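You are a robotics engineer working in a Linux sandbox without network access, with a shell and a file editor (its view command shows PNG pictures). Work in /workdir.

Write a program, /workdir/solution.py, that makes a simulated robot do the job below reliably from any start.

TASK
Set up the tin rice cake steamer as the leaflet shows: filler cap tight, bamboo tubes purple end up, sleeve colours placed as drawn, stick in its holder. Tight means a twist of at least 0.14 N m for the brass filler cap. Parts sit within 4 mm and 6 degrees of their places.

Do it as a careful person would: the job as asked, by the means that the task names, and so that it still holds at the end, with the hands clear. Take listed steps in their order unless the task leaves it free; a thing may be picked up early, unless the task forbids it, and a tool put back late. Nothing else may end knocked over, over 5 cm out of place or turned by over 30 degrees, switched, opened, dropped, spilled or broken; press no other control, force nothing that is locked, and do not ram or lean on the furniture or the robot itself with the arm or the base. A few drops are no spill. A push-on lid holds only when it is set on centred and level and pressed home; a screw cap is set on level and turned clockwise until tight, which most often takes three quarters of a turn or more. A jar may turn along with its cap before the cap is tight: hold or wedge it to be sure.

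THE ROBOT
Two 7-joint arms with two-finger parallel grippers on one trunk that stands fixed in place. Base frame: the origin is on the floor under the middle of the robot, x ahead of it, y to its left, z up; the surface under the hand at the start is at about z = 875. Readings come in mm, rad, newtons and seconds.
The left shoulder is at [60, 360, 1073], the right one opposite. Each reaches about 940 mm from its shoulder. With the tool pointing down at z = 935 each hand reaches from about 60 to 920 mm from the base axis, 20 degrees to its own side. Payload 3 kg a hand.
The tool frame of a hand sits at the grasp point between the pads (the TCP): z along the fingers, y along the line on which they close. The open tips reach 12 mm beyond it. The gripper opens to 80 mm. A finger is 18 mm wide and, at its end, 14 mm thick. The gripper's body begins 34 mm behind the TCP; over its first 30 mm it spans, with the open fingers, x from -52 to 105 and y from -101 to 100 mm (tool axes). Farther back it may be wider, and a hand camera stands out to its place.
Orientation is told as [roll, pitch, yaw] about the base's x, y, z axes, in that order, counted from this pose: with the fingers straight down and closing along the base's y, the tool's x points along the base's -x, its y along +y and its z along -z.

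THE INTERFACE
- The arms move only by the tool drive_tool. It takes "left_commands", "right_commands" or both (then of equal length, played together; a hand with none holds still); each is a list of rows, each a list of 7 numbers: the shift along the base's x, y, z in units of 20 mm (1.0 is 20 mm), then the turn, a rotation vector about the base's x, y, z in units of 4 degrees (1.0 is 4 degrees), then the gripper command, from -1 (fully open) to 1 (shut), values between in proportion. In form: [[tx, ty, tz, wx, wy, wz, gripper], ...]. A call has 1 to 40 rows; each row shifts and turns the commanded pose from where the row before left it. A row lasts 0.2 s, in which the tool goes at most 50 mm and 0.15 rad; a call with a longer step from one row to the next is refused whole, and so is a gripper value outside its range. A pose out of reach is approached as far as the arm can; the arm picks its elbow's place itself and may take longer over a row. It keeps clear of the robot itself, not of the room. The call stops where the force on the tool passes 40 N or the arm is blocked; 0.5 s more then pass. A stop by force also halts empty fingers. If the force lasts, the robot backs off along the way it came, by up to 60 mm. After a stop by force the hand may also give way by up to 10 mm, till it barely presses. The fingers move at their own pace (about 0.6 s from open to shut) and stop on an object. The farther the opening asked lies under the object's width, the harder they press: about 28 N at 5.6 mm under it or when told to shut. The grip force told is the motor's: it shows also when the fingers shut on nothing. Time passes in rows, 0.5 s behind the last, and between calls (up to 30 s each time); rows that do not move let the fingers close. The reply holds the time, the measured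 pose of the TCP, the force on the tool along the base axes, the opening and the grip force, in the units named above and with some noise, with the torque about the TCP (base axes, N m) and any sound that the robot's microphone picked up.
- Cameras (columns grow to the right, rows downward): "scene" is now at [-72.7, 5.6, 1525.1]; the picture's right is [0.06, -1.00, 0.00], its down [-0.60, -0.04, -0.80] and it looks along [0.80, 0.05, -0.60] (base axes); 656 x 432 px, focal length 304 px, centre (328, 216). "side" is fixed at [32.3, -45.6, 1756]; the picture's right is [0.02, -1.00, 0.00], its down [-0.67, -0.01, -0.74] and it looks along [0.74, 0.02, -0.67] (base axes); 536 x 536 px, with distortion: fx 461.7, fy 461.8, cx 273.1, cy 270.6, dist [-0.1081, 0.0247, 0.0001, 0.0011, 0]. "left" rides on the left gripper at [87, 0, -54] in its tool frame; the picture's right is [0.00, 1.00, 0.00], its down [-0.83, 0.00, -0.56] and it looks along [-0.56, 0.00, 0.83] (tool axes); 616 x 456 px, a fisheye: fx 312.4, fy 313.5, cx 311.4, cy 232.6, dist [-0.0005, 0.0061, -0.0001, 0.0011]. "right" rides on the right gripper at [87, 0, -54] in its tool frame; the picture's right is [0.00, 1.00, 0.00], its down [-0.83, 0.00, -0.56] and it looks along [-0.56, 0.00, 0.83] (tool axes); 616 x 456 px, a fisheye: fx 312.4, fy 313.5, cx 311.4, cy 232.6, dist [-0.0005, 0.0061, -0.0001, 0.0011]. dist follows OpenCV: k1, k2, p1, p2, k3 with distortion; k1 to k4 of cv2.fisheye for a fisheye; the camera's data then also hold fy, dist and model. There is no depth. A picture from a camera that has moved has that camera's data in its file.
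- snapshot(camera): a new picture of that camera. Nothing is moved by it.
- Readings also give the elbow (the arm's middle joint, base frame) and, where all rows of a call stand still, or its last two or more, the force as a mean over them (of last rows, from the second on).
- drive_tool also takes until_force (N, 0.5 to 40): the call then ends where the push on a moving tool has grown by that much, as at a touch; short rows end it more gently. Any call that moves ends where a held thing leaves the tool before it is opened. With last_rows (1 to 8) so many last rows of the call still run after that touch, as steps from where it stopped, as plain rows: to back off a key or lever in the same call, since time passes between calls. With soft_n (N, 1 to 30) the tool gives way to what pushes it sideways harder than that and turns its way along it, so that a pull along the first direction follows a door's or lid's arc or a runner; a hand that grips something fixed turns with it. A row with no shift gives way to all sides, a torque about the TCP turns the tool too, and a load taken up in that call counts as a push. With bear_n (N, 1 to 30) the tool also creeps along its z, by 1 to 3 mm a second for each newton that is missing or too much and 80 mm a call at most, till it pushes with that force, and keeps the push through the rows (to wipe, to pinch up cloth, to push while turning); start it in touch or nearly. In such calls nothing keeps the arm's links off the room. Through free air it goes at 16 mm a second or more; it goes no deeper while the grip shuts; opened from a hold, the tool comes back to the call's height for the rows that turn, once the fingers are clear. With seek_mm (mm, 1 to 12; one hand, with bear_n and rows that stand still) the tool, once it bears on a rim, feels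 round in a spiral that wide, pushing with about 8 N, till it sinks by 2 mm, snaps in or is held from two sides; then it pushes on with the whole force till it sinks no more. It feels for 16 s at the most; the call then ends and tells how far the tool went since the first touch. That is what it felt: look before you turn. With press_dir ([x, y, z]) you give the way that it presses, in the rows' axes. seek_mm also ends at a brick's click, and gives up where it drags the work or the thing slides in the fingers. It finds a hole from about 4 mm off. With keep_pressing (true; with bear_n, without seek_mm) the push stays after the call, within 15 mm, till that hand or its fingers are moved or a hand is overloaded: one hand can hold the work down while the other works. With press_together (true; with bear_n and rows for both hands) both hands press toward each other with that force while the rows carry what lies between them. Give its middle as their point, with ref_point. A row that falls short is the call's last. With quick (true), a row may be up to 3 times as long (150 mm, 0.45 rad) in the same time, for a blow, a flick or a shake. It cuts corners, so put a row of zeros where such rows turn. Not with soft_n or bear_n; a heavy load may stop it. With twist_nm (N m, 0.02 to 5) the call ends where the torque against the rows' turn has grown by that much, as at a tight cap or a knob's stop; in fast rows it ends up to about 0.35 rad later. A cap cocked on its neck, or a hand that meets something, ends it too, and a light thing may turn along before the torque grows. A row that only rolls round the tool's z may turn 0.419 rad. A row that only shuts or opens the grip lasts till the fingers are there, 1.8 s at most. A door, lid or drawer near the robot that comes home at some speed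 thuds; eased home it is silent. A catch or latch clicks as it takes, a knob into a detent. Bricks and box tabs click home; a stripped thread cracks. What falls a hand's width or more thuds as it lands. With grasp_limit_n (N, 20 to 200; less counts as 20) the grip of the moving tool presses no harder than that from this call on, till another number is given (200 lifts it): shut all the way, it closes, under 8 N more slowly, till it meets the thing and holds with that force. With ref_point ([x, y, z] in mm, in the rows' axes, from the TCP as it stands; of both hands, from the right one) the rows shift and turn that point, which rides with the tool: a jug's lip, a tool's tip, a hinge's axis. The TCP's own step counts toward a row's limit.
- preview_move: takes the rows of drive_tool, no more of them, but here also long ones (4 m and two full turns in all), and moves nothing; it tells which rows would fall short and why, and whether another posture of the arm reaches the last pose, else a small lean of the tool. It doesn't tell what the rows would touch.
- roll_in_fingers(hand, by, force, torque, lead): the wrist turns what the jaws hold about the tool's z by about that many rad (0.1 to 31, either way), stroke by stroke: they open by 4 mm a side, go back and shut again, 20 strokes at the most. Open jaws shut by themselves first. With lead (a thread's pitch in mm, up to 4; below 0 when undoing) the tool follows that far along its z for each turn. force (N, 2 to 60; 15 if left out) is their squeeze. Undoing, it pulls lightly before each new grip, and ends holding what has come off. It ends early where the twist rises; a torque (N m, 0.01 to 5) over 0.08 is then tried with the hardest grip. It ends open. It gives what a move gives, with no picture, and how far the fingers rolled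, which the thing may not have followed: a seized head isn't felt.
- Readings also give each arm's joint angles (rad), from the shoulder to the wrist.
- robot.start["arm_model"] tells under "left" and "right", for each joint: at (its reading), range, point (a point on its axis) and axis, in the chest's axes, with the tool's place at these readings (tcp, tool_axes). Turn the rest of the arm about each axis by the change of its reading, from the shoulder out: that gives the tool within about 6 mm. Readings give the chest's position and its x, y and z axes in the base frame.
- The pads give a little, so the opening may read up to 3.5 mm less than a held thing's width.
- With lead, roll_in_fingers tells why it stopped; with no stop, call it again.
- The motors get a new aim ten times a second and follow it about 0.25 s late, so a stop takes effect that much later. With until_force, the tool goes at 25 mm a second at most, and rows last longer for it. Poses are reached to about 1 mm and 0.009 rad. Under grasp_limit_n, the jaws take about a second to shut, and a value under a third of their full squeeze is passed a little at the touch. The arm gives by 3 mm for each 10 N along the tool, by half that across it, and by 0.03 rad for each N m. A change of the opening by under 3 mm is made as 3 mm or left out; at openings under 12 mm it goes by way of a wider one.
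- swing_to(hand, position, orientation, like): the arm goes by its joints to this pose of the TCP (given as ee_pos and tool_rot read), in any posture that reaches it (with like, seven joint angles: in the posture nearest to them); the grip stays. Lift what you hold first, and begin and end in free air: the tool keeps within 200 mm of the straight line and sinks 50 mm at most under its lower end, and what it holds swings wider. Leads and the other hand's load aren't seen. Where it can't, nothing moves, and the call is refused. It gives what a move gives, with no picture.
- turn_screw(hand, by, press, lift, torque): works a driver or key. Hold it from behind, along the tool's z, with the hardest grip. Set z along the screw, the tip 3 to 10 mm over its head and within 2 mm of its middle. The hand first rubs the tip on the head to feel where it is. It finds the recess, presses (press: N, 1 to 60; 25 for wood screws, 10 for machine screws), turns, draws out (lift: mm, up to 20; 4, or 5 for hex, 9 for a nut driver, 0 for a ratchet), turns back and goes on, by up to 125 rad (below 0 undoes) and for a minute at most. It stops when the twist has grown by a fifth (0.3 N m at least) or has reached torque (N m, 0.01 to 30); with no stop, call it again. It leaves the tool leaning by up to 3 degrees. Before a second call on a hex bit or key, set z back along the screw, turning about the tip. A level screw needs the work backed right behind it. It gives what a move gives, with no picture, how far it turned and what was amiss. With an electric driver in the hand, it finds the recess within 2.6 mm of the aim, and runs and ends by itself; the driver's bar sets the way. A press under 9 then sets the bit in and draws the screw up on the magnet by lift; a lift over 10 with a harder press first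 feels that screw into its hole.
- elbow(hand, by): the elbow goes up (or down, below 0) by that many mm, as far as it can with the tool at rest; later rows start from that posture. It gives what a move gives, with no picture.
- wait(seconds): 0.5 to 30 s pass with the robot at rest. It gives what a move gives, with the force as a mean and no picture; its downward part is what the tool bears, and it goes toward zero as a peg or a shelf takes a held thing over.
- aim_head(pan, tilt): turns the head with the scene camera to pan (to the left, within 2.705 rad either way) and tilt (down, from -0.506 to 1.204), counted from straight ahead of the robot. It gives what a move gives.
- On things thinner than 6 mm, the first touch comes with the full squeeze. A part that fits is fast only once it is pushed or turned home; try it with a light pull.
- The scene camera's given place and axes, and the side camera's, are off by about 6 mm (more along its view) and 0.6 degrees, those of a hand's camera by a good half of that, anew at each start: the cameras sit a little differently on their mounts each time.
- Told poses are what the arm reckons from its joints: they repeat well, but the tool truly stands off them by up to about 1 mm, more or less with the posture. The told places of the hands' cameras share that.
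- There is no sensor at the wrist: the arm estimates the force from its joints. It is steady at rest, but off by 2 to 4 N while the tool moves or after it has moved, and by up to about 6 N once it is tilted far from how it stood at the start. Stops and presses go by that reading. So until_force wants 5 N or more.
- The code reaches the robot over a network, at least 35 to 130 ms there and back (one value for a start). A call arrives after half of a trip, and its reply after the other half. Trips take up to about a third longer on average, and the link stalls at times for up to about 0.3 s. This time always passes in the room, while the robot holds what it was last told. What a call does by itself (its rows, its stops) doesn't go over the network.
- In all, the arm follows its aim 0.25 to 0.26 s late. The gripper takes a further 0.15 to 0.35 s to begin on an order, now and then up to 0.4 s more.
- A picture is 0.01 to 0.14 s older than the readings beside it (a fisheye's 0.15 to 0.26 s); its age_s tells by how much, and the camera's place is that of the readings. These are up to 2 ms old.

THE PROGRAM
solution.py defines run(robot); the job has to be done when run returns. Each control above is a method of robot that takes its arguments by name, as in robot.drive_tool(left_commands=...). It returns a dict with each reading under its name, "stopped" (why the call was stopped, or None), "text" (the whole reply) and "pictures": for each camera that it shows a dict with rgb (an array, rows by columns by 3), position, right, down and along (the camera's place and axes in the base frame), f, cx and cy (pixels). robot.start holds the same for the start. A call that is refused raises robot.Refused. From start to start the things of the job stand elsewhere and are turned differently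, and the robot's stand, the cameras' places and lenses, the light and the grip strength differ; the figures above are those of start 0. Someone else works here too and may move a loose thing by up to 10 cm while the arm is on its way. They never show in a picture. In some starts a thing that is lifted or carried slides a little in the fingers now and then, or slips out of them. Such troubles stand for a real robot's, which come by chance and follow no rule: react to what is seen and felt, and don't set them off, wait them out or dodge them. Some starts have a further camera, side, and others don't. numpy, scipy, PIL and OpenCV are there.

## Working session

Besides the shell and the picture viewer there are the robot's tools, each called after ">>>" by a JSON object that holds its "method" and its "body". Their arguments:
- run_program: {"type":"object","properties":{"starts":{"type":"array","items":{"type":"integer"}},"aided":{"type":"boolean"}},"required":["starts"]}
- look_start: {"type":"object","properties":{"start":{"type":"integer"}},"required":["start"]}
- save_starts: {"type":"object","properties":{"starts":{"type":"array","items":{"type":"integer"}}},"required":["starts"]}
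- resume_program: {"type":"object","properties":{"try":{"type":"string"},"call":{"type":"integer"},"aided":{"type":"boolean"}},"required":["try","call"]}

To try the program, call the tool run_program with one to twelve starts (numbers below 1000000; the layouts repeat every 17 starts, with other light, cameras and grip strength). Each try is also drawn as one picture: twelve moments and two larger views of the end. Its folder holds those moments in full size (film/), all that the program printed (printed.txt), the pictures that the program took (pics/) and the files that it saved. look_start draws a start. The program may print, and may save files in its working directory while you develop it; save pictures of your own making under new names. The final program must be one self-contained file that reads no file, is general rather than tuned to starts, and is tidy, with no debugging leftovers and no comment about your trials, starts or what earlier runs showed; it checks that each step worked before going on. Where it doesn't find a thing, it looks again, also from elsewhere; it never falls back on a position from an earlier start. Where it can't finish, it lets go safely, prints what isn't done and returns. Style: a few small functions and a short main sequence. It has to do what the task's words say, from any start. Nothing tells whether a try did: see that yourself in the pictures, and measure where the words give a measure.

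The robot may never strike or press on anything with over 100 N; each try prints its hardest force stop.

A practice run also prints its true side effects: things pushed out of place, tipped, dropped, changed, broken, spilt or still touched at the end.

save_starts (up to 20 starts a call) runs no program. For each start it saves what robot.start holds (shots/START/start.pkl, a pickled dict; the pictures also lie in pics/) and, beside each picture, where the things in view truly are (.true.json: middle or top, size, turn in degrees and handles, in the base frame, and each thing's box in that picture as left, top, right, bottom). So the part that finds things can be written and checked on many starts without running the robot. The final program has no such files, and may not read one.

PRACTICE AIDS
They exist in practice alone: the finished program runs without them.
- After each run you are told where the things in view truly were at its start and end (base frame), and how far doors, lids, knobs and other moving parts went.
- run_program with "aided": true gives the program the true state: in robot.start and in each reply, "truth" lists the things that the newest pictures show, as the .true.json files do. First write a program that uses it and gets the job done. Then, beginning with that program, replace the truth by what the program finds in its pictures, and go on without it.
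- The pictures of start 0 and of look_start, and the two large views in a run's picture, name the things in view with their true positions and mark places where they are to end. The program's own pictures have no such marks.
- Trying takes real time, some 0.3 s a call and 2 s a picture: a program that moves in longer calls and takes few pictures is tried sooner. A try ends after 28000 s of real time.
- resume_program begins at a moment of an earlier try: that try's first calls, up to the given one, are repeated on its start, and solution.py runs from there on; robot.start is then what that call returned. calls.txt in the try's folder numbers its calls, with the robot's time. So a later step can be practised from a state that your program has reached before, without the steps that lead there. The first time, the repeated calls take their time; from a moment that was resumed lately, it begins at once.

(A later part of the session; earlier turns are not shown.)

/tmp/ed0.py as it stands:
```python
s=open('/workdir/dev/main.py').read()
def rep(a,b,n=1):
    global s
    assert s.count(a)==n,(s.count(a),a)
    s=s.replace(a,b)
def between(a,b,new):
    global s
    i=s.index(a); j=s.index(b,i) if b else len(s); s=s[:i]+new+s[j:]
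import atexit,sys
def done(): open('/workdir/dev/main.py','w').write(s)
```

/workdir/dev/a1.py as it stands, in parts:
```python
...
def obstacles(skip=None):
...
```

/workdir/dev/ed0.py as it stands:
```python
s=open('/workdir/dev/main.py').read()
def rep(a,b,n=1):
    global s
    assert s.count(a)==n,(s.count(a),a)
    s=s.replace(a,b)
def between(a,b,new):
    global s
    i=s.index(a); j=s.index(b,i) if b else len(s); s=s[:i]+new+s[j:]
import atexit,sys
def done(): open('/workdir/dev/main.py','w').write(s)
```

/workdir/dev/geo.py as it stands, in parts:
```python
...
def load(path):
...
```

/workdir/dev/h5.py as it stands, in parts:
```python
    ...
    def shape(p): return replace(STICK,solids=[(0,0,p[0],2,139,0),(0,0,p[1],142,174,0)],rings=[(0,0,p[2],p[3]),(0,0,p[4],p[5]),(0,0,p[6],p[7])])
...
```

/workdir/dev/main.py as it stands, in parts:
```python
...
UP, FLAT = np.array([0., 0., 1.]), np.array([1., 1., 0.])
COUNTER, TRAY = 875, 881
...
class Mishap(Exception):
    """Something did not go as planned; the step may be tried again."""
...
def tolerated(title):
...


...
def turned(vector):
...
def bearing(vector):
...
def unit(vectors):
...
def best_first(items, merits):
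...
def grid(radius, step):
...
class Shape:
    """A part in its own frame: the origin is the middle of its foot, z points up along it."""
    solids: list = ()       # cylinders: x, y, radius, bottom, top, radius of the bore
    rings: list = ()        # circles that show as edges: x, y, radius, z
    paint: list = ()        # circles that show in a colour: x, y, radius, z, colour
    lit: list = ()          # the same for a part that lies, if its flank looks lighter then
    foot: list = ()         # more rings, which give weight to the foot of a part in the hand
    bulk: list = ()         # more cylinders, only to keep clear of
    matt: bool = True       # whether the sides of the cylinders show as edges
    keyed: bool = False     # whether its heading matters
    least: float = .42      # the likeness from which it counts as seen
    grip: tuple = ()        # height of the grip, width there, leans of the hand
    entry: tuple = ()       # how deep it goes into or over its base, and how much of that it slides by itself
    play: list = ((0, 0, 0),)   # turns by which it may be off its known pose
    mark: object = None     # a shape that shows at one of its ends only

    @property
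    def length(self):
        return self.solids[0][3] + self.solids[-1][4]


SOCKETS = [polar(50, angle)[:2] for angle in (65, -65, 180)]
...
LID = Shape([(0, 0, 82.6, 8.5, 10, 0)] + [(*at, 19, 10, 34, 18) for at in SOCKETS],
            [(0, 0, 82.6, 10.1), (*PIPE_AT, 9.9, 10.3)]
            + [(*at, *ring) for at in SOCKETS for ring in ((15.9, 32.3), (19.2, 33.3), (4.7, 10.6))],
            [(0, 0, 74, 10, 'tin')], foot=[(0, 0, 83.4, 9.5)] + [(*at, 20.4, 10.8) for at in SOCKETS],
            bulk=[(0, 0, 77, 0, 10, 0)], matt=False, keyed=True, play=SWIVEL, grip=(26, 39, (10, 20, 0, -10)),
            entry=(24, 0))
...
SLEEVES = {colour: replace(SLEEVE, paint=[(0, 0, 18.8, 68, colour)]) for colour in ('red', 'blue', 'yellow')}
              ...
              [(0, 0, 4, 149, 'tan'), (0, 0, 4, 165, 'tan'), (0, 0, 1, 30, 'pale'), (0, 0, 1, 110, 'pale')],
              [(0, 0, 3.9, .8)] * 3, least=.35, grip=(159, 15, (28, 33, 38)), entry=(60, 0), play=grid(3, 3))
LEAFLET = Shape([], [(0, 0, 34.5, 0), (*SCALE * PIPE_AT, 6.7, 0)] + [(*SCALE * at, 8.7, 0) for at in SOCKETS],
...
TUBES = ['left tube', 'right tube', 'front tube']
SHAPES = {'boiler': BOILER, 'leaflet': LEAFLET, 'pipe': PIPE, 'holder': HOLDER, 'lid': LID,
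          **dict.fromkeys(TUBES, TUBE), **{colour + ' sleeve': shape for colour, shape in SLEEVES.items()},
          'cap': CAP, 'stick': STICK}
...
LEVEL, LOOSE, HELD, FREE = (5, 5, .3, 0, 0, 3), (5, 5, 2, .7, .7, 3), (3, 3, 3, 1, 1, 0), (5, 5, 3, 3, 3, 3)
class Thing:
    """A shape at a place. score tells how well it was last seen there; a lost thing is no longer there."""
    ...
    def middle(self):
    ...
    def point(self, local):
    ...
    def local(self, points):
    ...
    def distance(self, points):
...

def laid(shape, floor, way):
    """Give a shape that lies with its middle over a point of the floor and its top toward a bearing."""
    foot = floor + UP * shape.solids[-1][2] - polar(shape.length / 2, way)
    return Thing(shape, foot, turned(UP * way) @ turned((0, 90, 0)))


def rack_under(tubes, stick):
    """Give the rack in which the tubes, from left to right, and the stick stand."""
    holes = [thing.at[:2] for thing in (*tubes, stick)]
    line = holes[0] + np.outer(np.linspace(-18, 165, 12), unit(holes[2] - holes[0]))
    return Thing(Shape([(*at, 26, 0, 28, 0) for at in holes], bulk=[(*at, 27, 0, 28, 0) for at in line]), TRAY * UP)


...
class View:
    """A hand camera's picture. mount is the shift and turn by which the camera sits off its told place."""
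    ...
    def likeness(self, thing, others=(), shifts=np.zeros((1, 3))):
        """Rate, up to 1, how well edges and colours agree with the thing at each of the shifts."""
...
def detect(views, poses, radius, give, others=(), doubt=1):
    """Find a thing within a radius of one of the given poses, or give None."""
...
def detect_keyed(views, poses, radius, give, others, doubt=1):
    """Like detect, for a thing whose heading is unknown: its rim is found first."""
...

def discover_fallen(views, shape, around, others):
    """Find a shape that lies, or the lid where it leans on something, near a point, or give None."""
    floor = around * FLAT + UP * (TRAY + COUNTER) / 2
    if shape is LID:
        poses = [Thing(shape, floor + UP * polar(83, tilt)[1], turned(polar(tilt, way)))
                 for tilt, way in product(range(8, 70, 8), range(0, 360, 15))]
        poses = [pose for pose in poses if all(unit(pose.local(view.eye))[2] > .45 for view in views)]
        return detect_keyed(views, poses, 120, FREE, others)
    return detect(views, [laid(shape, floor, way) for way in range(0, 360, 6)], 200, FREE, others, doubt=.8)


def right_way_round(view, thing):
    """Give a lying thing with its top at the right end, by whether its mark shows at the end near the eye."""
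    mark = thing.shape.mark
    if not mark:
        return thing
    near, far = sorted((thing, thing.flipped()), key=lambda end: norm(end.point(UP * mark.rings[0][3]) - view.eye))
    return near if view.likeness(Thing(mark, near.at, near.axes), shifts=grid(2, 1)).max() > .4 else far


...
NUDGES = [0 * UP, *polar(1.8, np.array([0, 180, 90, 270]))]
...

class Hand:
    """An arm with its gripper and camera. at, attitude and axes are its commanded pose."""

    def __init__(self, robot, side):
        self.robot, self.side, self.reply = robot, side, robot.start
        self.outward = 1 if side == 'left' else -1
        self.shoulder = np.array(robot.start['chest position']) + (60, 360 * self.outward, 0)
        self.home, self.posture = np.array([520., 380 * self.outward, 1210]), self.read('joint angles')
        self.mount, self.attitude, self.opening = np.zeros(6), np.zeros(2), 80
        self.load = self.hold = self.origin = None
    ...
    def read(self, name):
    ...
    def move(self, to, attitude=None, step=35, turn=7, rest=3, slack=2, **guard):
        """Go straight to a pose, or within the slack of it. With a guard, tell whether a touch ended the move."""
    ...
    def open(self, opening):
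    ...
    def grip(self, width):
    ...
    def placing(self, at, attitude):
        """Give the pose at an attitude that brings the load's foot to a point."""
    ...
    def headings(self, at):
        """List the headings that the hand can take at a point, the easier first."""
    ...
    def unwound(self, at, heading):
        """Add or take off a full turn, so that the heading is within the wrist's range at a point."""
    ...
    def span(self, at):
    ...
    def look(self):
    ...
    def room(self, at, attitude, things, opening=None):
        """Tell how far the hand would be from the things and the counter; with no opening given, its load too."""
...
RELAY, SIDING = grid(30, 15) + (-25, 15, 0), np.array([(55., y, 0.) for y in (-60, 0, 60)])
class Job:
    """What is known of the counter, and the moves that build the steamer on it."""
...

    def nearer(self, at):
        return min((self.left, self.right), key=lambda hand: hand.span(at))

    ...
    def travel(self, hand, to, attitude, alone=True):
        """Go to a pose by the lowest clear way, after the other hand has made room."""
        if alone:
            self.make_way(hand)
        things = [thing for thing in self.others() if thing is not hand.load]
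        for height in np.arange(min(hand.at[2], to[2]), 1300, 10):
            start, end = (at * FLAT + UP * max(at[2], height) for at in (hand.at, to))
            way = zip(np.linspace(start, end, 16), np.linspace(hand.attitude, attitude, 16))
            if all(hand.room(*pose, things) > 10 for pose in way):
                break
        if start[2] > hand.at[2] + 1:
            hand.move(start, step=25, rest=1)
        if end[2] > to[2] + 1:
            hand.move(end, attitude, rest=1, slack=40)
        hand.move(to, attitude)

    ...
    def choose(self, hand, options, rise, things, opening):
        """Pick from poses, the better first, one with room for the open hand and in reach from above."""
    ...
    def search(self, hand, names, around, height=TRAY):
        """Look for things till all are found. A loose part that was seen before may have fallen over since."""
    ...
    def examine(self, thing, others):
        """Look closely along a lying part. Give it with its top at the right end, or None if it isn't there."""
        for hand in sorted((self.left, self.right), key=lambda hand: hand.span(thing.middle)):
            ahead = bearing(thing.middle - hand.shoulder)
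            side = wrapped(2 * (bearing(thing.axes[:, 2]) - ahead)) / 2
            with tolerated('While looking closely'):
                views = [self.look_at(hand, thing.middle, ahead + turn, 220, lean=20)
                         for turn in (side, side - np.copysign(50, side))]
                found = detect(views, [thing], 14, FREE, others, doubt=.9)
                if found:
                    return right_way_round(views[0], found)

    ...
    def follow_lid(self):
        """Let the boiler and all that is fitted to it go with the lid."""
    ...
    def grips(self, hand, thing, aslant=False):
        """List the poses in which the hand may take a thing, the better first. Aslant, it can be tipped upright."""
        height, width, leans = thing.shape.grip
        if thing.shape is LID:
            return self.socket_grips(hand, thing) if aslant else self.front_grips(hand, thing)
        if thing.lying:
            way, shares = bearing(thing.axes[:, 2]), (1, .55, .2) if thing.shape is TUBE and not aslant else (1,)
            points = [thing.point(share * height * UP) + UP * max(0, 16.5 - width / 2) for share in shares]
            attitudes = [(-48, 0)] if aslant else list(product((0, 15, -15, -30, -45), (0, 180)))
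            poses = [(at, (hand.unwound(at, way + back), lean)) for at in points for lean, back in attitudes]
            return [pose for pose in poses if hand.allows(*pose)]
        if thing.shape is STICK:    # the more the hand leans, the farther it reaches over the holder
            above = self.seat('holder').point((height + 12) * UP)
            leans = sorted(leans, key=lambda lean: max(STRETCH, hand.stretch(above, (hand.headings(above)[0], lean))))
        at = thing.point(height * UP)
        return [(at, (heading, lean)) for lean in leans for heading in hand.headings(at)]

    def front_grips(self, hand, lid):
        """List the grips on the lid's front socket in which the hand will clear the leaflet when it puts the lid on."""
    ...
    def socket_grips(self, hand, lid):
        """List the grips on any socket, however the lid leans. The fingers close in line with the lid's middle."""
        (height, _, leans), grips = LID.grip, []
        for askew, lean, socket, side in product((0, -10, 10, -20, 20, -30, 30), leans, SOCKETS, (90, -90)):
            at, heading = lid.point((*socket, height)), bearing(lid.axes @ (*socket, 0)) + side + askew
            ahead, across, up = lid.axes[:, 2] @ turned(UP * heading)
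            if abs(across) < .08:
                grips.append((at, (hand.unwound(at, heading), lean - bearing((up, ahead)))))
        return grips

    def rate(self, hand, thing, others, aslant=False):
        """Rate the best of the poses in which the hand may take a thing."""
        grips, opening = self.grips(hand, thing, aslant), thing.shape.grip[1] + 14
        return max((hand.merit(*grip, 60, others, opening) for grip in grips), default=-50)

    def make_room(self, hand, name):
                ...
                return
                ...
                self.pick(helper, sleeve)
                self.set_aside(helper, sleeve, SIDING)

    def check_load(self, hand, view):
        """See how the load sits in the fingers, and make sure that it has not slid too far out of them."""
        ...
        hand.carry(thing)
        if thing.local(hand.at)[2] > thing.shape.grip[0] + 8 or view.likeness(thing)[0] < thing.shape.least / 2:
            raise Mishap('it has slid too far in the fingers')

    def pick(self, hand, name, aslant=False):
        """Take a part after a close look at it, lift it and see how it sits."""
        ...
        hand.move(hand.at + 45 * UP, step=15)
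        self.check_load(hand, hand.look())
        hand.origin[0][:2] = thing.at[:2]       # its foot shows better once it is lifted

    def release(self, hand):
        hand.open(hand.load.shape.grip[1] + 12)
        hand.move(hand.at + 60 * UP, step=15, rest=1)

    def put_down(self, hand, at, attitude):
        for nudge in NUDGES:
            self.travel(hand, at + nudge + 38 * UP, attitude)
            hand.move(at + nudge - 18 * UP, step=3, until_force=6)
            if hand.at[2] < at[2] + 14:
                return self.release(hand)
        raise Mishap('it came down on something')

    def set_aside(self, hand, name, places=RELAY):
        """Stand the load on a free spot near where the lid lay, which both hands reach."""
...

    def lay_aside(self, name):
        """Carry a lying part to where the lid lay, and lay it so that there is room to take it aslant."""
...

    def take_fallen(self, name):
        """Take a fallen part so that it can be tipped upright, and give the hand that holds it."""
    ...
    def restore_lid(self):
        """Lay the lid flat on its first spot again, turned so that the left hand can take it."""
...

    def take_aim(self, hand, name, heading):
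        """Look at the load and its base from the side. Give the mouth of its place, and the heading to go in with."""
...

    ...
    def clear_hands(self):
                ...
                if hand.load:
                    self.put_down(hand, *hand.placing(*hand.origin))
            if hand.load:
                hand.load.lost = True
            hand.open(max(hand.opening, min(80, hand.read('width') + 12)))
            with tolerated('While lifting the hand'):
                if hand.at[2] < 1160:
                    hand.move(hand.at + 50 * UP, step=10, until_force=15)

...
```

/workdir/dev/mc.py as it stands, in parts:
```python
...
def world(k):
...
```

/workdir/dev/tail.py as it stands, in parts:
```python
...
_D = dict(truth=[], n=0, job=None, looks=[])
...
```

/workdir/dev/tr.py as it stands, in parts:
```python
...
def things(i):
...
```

View /tmp/b1.png

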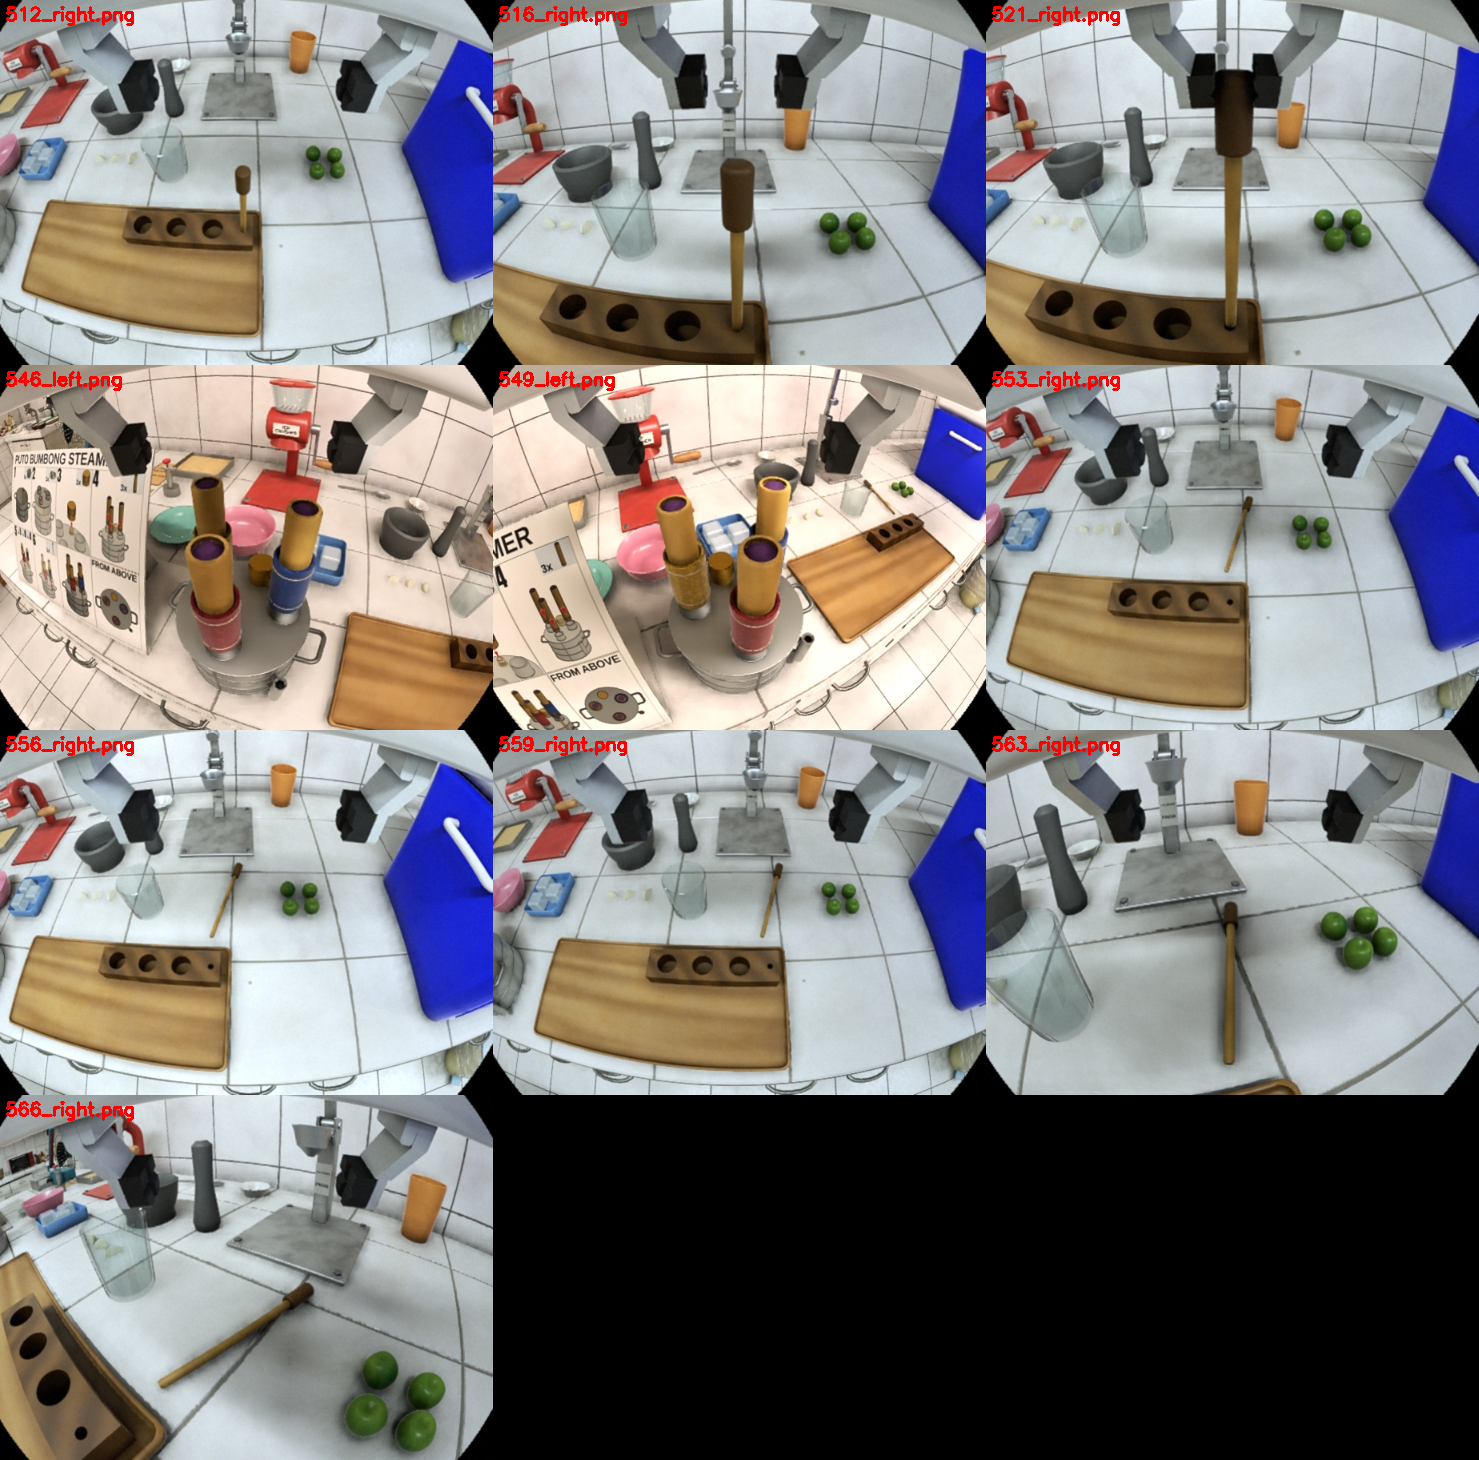

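View /tmp/b.png

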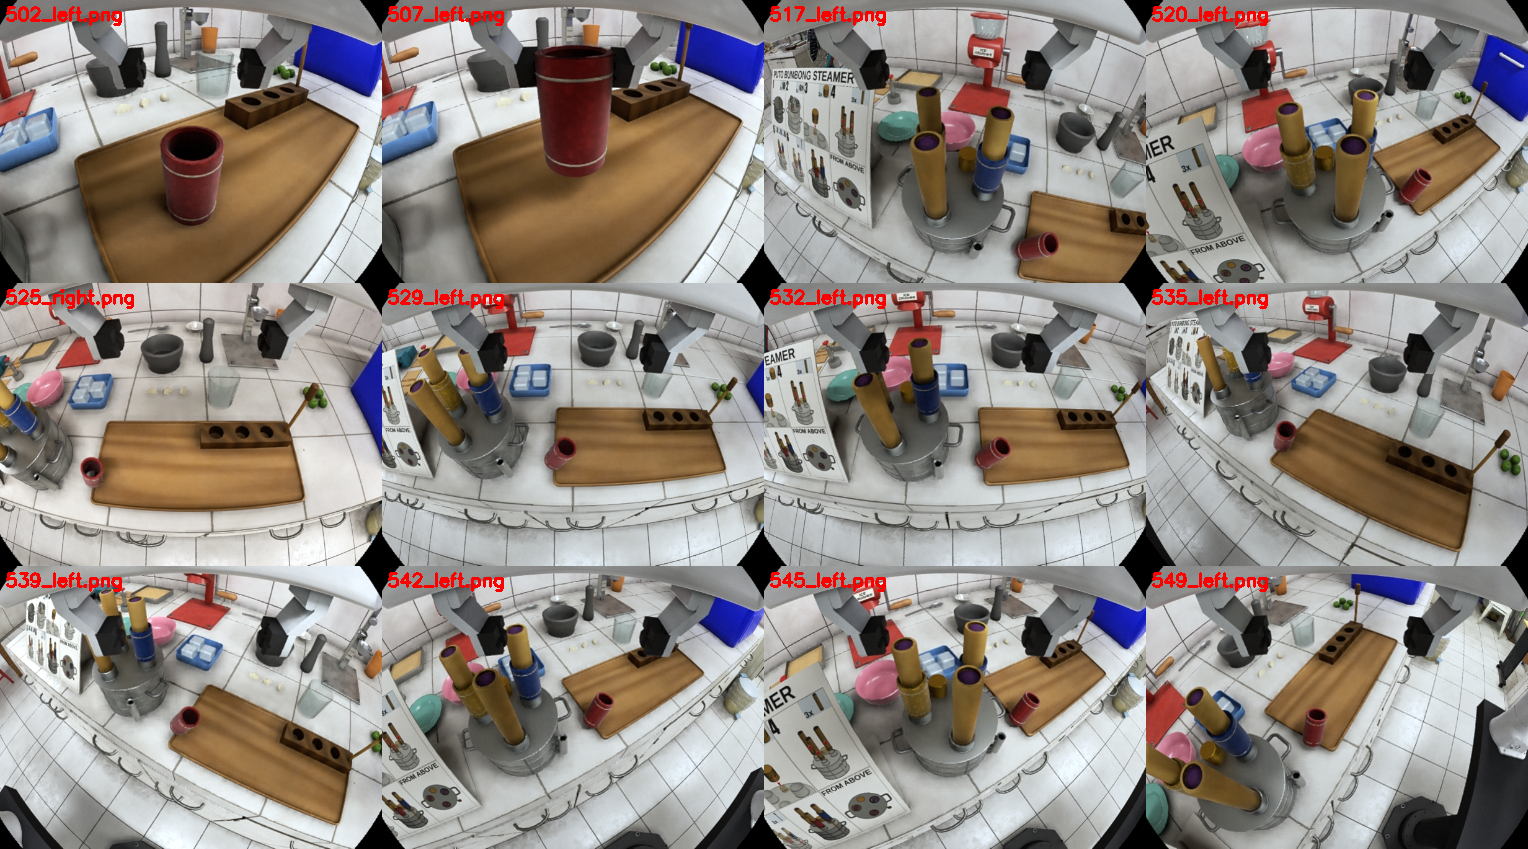

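```bash
cd /workdir; dev/py - <<'E'
import glob,re,collections,numpy as np
G=dict(lid=26,cap=27,tube=132,sleeve=64,stick=159)
first=collections.defaultdict(list); later=collections.defaultdict(list); after=[]
for f in sorted(glob.glob('runs/0[45]*/out.txt')):
    if re.search('runs/05[3-6]',f): continue
    prev=None; pend=None; cur=None
    for l in open(f):
        if 'by pick' in l: prev=None
        m=re.match(r'\s+LOAD (\w+) #\d+ \w+ \S+ tcp in thing \[\s*(\S+)\s+(\S+)\s+(\S+?)\s*\]',l)
        if m:
            k,z=m[1],float(m[4])
            if prev is None: first[k].append(z-G[k]); cur=(k,z-G[k],f)
            else:
                later[k].append(z-prev)
                if cur[1]>3: after.append((cur[0],round(cur[1]),round(z-prev,1)))
            prev=z
        if 'slid too far' in l and 'MISHAP' in l: print(f[5:18],'first' if prev is None else 'later',end='; ')
        if 'slipped out' in l and l.startswith('put') and prev is not None: after.append((cur[0],round(cur[1]),'SLIP'))
print()
for k in G:
    a,b=np.array(first[k]),np.array(later[k]); print(k,len(a),np.sort(a[a>3]).round(),len(b),np.sort(b[b>3]).round())
print(after)
E
```

```text
044_start77/o later; 044_start82/o later; 052_start86/o later; 052_start86/o later; 057_start101/ first; 057_start101/ first; 057_start98/o first; 057_start98/o first; 
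lid 70 [] 75 []
cap 60 [4.] 122 [3. 4.]
tube 180 [] 354 [101. 102. 103. 104. 104. 104. 104. 104. 105. 105. 105. 105. 105. 105.
 105. 105. 105. 105. 106. 106. 106. 106. 106. 106. 106. 107. 107. 107.
 107.]
sleeve 181 [] 351 [37. 38. 39.]
stick 43 [] 86 [ 93.  94.  94.  94.  94.  94.  94.  94.  94.  94.  94.  94.  94.  94.
  95.  95.  95.  95.  95.  95.  95.  95.  95.  96.  96.  96.  97. 103.]
[('lid', 1, 'SLIP'), ('lid', 1, 'SLIP'), ('lid', 1, 'SLIP'), ('lid', 0, 'SLIP'), ('lid', 0, 'SLIP'), ('lid', 0, 'SLIP'), ('lid', 0, 'SLIP'), ('lid', 0, 'SLIP'), ('lid', 1, 'SLIP'), ('lid', 1, 'SLIP'), ('lid', 1, 'SLIP'), ('lid', 0, 'SLIP'), ('lid', 0, 'SLIP'), ('lid', 0, 'SLIP'), ('lid', 0, 'SLIP'), ('lid', 0, 'SLIP'), ('lid', 1, 'SLIP'), ('lid', 1, 'SLIP'), ('lid', 0, 'SLIP'), ('sleeve', -1, 'SLIP')]
```

```bash
cd /workdir; cat dev/tip.py; cat dev/buildtip; cat runs/061_start128/pics/516_right.json | head -c 600
```

```text
# ---- dev: drop parts on purpose
_fetch = Job.fetch
_tip = dict(todo=None, rng=None)
def fetch(self, name):
    if _tip['todo'] is None:
        rng = _tip['rng'] = np.random.default_rng(int(abs(self.robot.start['left_ee_pos'][0]) * 10) + SEED)
        _tip['todo'] = {'cap', str(rng.choice(TUBES)), str(rng.choice(list(SLEEVES))) + ' sleeve', 'stick'}
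    if name in _tip['todo']:
        _tip['todo'].remove(name); rng = _tip['rng']; hand = self.right
        self.pick(hand, name)
        tilt = {'cap': -65, 'stick': -15}.get(name, -40 if 'sleeve' in name else -20)
        for _ in range(500):
            spot = self.spare + (rng.uniform(-50, 40), rng.uniform(-50, 70), 0)
            heading = bearing(spot - hand.shoulder) + rng.uniform(-110, 110)
            at, att = hand.upright(spot + 40 * UP, heading)
            if all(hand.merit(at - 30 * UP, (att[0], att[1] + t), 120, self.others(name), 80) > 5 for t in (0, tilt / 2, tilt)): break
        at, att = hand.upright(spot + 40 * UP, heading)
        self.travel(hand, at, att)
        hand.move(hand.at, (att[0], att[1] + tilt))
        hand.move(hand.at - (15 if name == 'cap' else 30) * UP, step=10)
        thing = hand.load; hand.open(80); thing.lost = True
        self.robot.wait(seconds=3); _D['truth'] = self.robot.snapshot(camera='scene').get('truth', [])
        print('  TIPPED', name, spot, [(t['centre'], t['tilt']) for t in _D['truth'] if name.split()[-1] in t['name'] and (t.get('tilt') or 0) > 20])
        raise Mishap('dropped on purpose')
    return _fetch(self, name)
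Job.fetch = fetch
#!/bin/sh
cd /workdir; (cat dev/main.py dev/tail.py; echo "SEED = ${1:-0}"; cat dev/tip.py) > solution.py; dev/py -c "import solution" && wc -l dev/main.py
{"position": [621.7, -372.8, 1102.6], "right": [0.0168, 0.9999, -0.0036], "down": [0.469, -0.0047, 0.8832], "along": [0.8831, -0.0165, -0.469], "f": 312.4, "cx": 311.4, "cy": 232.6, "fy": 313.5, "dist": [-0.0005, 0.0061, -0.0001, 0.0011], "model": "fisheye", "age_s": 0.251}
```

```bash
cd /workdir; dev/py - <<'E'
import glob,re,collections,numpy as np
G=dict(lid=26,cap=27,tube=132,sleeve=64,stick=159)
Z=collections.defaultdict(list)
for f in sorted(glob.glob('runs/0[345]*/out.txt')):
    if re.search('runs/05[3-6]|runs/03[0-3]',f): continue
    seq=[]
    for l in open(f):
        m=re.match(r'\s+LOAD (\w+) #(\d+) \w+ \S+ tcp in thing \[\s*(\S+)\s+(\S+)\s+(\S+?)\s*\]',l)
        if m:
            z=float(m[5])-G[m[1]]; Z[m[1]].append(z)
            if z>3: seq.append(f'{m[1]}#{m[2]}:{z:.0f}')
        if 'slid too far' in l and l.startswith('put'): seq.append('FAR '+l.split(':')[0][11:])
        if 'slipped out' in l and l.startswith('put') and seq: seq.append('slip '+l.split(':')[0][11:])
    if seq: print(f[5:18],seq)
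print({k:len(v) for k,v in Z.items()})
E
grep -h "slid too far" runs/051*/printed.txt runs/06*/printed.txt
```

```text
034_start27/o ['stick#94:6']
034_start32/o ['FAR stick']
035_start27/o ['cap#27:4']
035_start32/o ['FAR left tube']
037_start48/o ['cap#46:4', 'FAR cap']
038_start54/o ['FAR yellow sleeve']
038_start56/o ['stick#90:5', 'stick#91:4']
044_start77/o ['FAR left tube', 'slip front tube', 'slip front tube', 'slip red sleeve']
044_start82/o ['FAR left tube', 'slip left tube', 'stick#102:8', 'stick#103:8']
050_start84/o ['cap#36:3']
052_start86/o ['FAR lid', 'FAR lid']
057_start101/ ['FAR front tube', 'FAR front tube', 'slip blue sleeve']
057_start18/o ['cap#24:4', 'slip red sleeve']
057_start98/o ['FAR left tube', 'FAR right tube']
{'lid': 283, 'cap': 293, 'tube': 827, 'sleeve': 793, 'stick': 205}
put in the stick: it has slid too far in the fingers
put in the front tube: it has slid too far in the fingers
```

```bash
cd /workdir; dev/py - <<'E'
exec(open('/workdir/dev/ed0.py').read())
rep("""    entry: tuple = ()       # how deep""","""    slack: float = 8        # how far it may slide down in the fingers before it has to be taken anew
    entry: tuple = ()       # how deep""")
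rep("""              [(0, 0, 3.9, .8)] * 3, least=.35, grip=(159, 15, (28, 33, 38)), entry=(60, 0), play=grid(3, 3))""",
"""              [(0, 0, 3.9, .8)] * 3, least=.35, grip=(154, 15, (28, 33, 38)), slack=19, entry=(60, 0), play=grid(3, 3))""")
rep("""        if thing.local(hand.at)[2] > thing.shape.grip[0] + 8 or view.likeness(thing)[0] < thing.shape.least / 2:
""","""        slid = thing.local(hand.at)[2] - thing.shape.grip[0]
        if slid > thing.shape.slack or view.likeness(thing)[0] < thing.shape.least / 2:
""")
rep("""        self.check_load(hand, hand.look())
        hand.origin[0][:2] = thing.at[:2]       # its foot shows better once it is lifted
""","""        try:
            self.check_load(hand, hand.look())
        finally:
            hand.origin[0][:2] = thing.at[:2]       # its foot shows better once it is lifted
""")
rep("""    def put_down(self, hand, at, attitude):
        for nudge in NUDGES:
            self.travel(hand, at + nudge + 38 * UP, attitude)
""","""    def put_down(self, hand, at, attitude):
        \"\"\"Lower the load till it touches and let go. Right over its place, it is not lifted first.\"\"\"
        for nudge in NUDGES:
            if norm((at + nudge - hand.at) * FLAT) > .1:
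                self.travel(hand, at + nudge + 38 * UP, attitude)
""")
between("    def set_aside(self, hand, name, places=RELAY):","    def lay_aside(",'''    def set_aside(self, hand, places=RELAY):
        """Stand the load on a free spot near where the lid lay, which both hands reach."""
        thing, others, spots = hand.load, self.obstacles(hand), self.spare + places
        gaps = np.array([min(60, *(other.distance(at[None]) for other in others)) for at in spots])
        merits = gaps - .01 * norm(places - places.mean(0), axis=1)
        stances = [pose for at in best_first(spots[gaps > 28], merits[gaps > 28])[:3] for pose in hand.stances(at)]
        self.put_down(hand, *self.choose(hand, stances, 50, others, thing.shape.grip[1] + 12))
        thing.at, thing.axes = thing.at * FLAT + TRAY * UP, turned(UP * thing.heading)

''')
rep("""    def nearer(self, at):""","""    def obstacles(self, hand):
        return [thing for thing in self.others() if thing is not hand.load]

    def nearer(self, at):""")
rep("""        things = [thing for thing in self.others() if thing is not hand.load]
        for height in""","""        things = self.obstacles(hand)
        for height in""")
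rep("self.set_aside(helper, sleeve, SIDING)","self.set_aside(helper, SIDING)")
between("    def fetch(self, name):","    def take_aim(",'''    def passed_on(self, name):
        """Tell whether the right hand has to pass a part on, as the left one is too far from it or has no room."""
        thing, others = self.things[name], self.others(name)
        return (self.left.span(thing.at) > max(self.left.span(self.spare) + 10, self.right.span(thing.at))
                or self.rate(self.left, thing, others) < 2 < self.rate(self.right, thing, others))

    def fetch(self, name):
        """Bring a part into the hand that is to put it in, and give that hand."""
        hand, thing = self.right if name == 'stick' else self.left, self.things[name]
        if thing.lying and name == 'stick':
            return self.take_fallen(name)
        if name == 'lid' and norm(thing.at - self.spare) > 20:
            self.restore_lid()
        elif thing.lying:
            self.set_aside(self.take_fallen(name))
        elif name not in ('lid', 'stick') and self.passed_on(name):
            self.pick(self.right, name)
            self.set_aside(self.right)
        self.pick(hand, name)
        return hand

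''')
rep("""                    self.put_down(hand, *hand.placing(*hand.origin))
            if hand.load:
""","""                    self.put_down(hand, *hand.placing(*hand.origin))
            with tolerated('While setting it down on the tray'):
                if hand.load:
                    self.set_aside(hand)
            if hand.load:
""")
between("def laid(shape, floor, way):","def rack_under(",'''def laid(shape, floor, way, tilt=90):
    """Give a shape that rests on the floor with its middle over a point, and its top tilted toward a bearing."""
    axes, radius = turned(UP * way) @ turned((0, tilt, 0)), max(solid[2] for solid in shape.solids)
    return Thing(shape, floor - axes[2, 0] * radius * UP - axes[:, 2] * FLAT * shape.length / 2, axes)


''')
between("def discover_fallen(","def right_way_round(",'''def discover_fallen(views, shape, around, others):
    """Find a shape that lies or leans on something near a point, or give None."""
    floor = around * FLAT + UP * (TRAY + COUNTER) / 2
    if shape is LID:
        poses = [laid(shape, floor, way, tilt) for tilt, way in product(range(8, 70, 8), range(0, 360, 15))]
        poses = [pose for pose in poses if all(unit(pose.local(view.eye))[2] > .45 for view in views)]
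        return detect_keyed(views, poses, 120, FREE, others)
    poses = [laid(shape, floor, way, tilt) for tilt, step in ((90, 6), (24, 24), (12, 45)) for way in range(0, 360, step)]
    return detect(views, poses, 200, FREE, others, doubt=.8)


''')
rep("""        at = thing.point(height * UP)
        return [(at, (heading, lean)) for lean in leans for heading in hand.headings(at)]
""","""        at = thing.point(height * UP)
        grips = [(at, (heading, lean)) for lean in leans for heading in hand.headings(at)]
        return list(squared(grips, thing)) if thing.tilt > 8 else grips
""")
between("""        (height, _, leans), grips = LID.grip, []""","    def rate(",'''        (height, _, leans), grips = LID.grip, []
        for askew, lean, socket, side in product((0, -10, 10, -20, 20, -30, 30), leans, SOCKETS, (90, -90)):
            at, heading = lid.point((*socket, height)), bearing(lid.axes @ (*socket, 0)) + side + askew
            grips.append((at, (hand.unwound(at, heading), lean)))
        return list(squared(grips, lid))

''')
rep("""class Hand:
    \"\"\"An arm""",'''def squared(grips, thing):
    """Give those grips in which the fingers close square to a tilted thing, with the hand tilted along."""
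    for at, (heading, lean) in grips:
        ahead, across, up = thing.axes[:, 2] @ turned(UP * heading)
        if abs(across) < .08:
            yield at, (heading, lean - bearing((up, ahead)))


class Hand:
    """An arm''')
rep("Look closely along a lying part.","Look closely along a fallen part.")
done()
E
awk 'length>120' dev/main.py; grep -n "set_aside" dev/*.py | grep -v main
cat > /tmp/q.py <<'E'
from mc import *
import cv2,time
def view(n):
    f=f'/workdir/runs/061_start130/pics/{n}'; p=json.load(open(f+'.json')); p={k:np.array(v) if isinstance(v,list) else v for k,v in p.items()}
    p['rgb']=cv2.imread(f+'.png')[...,::-1].copy(); return View(p,np.zeros(6))
j=world(130%17)
for n in ['cap',*TUBES,'yellow sleeve','blue sleeve']: j.fitted.append(n)
j.follow_lid()
for pair in (('529_left','532_left'),('535_left','539_left'),('542_left','545_left'),('549_left','552_left')):
    t0=time.time(); t=discover_fallen([view(n) for n in pair],SHAPES['red sleeve'],np.array([660,40,881.]),j.others('red sleeve'))
    print(pair,t and (t.middle.round(1),round(t.tilt,1),round(bearing(t.axes[:,2])),round(t.score,2)),round(time.time()-t0,1))
    if t: j.things['red sleeve']=t; print([j.rate(h,t,j.others('red sleeve')) for h in (j.left,j.right)])
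E
dev/py /tmp/q.py
```

```text
    poses = [laid(shape, floor, way, tilt) for tilt, step in ((90, 6), (24, 24), (12, 45)) for way in range(0, 360, step)]
dev/mc.py:49:    n0=[0]; sa=Job.set_aside
dev/mc.py:54:                    j.pick(j.right,name); j.set_aside(j.right,name); shift(j,name,rng); moved=name
dev/x_gap.py:14:        for n in sl: self.pick(hand, n); self.set_aside(hand, n, SIDING)
('529_left', '532_left') (array([640.1,  23.9, 918.5]), np.float64(24.4), -89, np.float64(0.67)) 68.5
[np.float64(4.2702496284089335), 12]
('535_left', '539_left') (array([641.4,  22.4, 916.3]), np.float64(23.4), -86, np.float64(0.69)) 66.5
[np.float64(3.9055377222500596), 12]
('542_left', '545_left') (array([639.4,  26. , 918.1]), np.float64(26.1), -84, np.float64(0.61)) 70.2
[np.float64(5.490663862976476), 12]
('549_left', '552_left') (array([640.3,  26.5, 917.8]), np.float64(25.2), -89, np.float64(0.64)) 69.5
[np.float64(3.975364876462777), 12]
```

```bash
cd /workdir; dev/py - <<'E'
exec(open('/workdir/dev/ed0.py').read())
rep("""    poses = [laid(shape, floor, way, tilt) for tilt, step in ((90, 6), (24, 24), (12, 45)) for way in range(0, 360, step)]
""","""    poses = [laid(shape, floor, way, tilt)
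             for tilt, step in ((90, 6), (24, 24), (12, 45)) for way in range(0, 360, step)]
""")
rep("""    if not mark:
        return thing""","""    if not (mark and thing.lying):
        return thing""")
rep("self.rate(self.left, thing, others) < 2 < self.rate","self.rate(self.left, thing, others) < 6 < self.rate")
done()
E
sed -i 's/j.set_aside(j.right,name)/j.set_aside(j.right)/' dev/mc.py; sed -i 's/self.set_aside(hand, n, SIDING)/self.set_aside(hand, SIDING)/' dev/x_gap.py
cat > dev/x_rim.py <<'E'

# ---- dev: put parts on the tray's rim, and mimic slides of the stick
import os
_rng = np.random.default_rng(int(os.getcwd().split('start')[-1]) + SEED)
_todo = {'cap', *(str(c) + ' sleeve' for c in _rng.choice(list(SLEEVES), 2, replace=False))}
_slides = [_rng.uniform(21, 25), _rng.uniform(12, 18)]
_fetch = Job.fetch
def fetch(self, name):
    if name in _todo:
        _todo.remove(name); hand = self.right; self.pick(hand, name)
        holes = self.things['rack'].shape.solids; u = unit(np.array([*np.subtract(holes[0][:2], holes[2][:2]), 0.])); v = np.cross(u, UP)
        spot = self.spare + u * (97 + _rng.uniform(-11, 11)) + v * _rng.uniform(-70, 40)
        at, att = self.choose(hand, hand.stances(spot + 12 * UP), 50, self.others(name), 80)
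        self.travel(hand, at + 30 * UP, att); hand.move(at - 20 * UP, step=3, until_force=6)
        thing = hand.load; hand.open(80); thing.lost = True
        self.robot.wait(seconds=3); _D['truth'] = self.robot.snapshot(camera='right').get('truth', [])
        print('  TIPPED', name, spot, hand.at[2] - at[2] + 12, [(t['centre'], t['tilt']) for t in _D['truth'] if name.split()[-1] in t['name'] and norm((np.array(t['centre']) - spot)[:2]) < 90])
        raise Mishap('dropped on purpose')
    return _fetch(self, name)
Job.fetch = fetch
_grip = Hand.grip
def grip(self, w):
    if w == 15 and _slides:
        s = _slides.pop(0); at0 = self.at.copy(); self.move(at0 + s * UP); _grip(self, w); print('  SLIDE', s)
        true = self.at.copy(); self.at = at0
        def once(to, *a, **k):
            del self.move; self.at = true; return self.move(to, *a, **k)
        self.move = once
    else: _grip(self, w)
Hand.grip = grip
_steps = steps
def steps(job):
    return (s for s in _steps(job) if 'tighten' not in s[0])
E
(cat dev/main.py dev/tail.py; echo "SEED = 0"; cat dev/x_rim.py) > solution.py; python3 -m py_compile solution.py && echo ok; cat dev/sum
```

```text
ok
#!/bin/sh
# dev/sum RUN : mishaps per start
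for d in /workdir/runs/$1_*; do echo "== $(basename $d) lidtries $(sed -n '/STEP put on the lid/,/STEP put on the cap/p' $d/out.txt | grep -c 'STOP left insert') inserts $(grep -c 'LOAD' $d/out.txt) torque $(grep TORQUE $d/out.txt | awk '{printf "%s ", $2}')"; grep -v "^ \|^STEP" $d/out.txt | cut -c1-110 | uniq -c | head -${2:-8}; done
```

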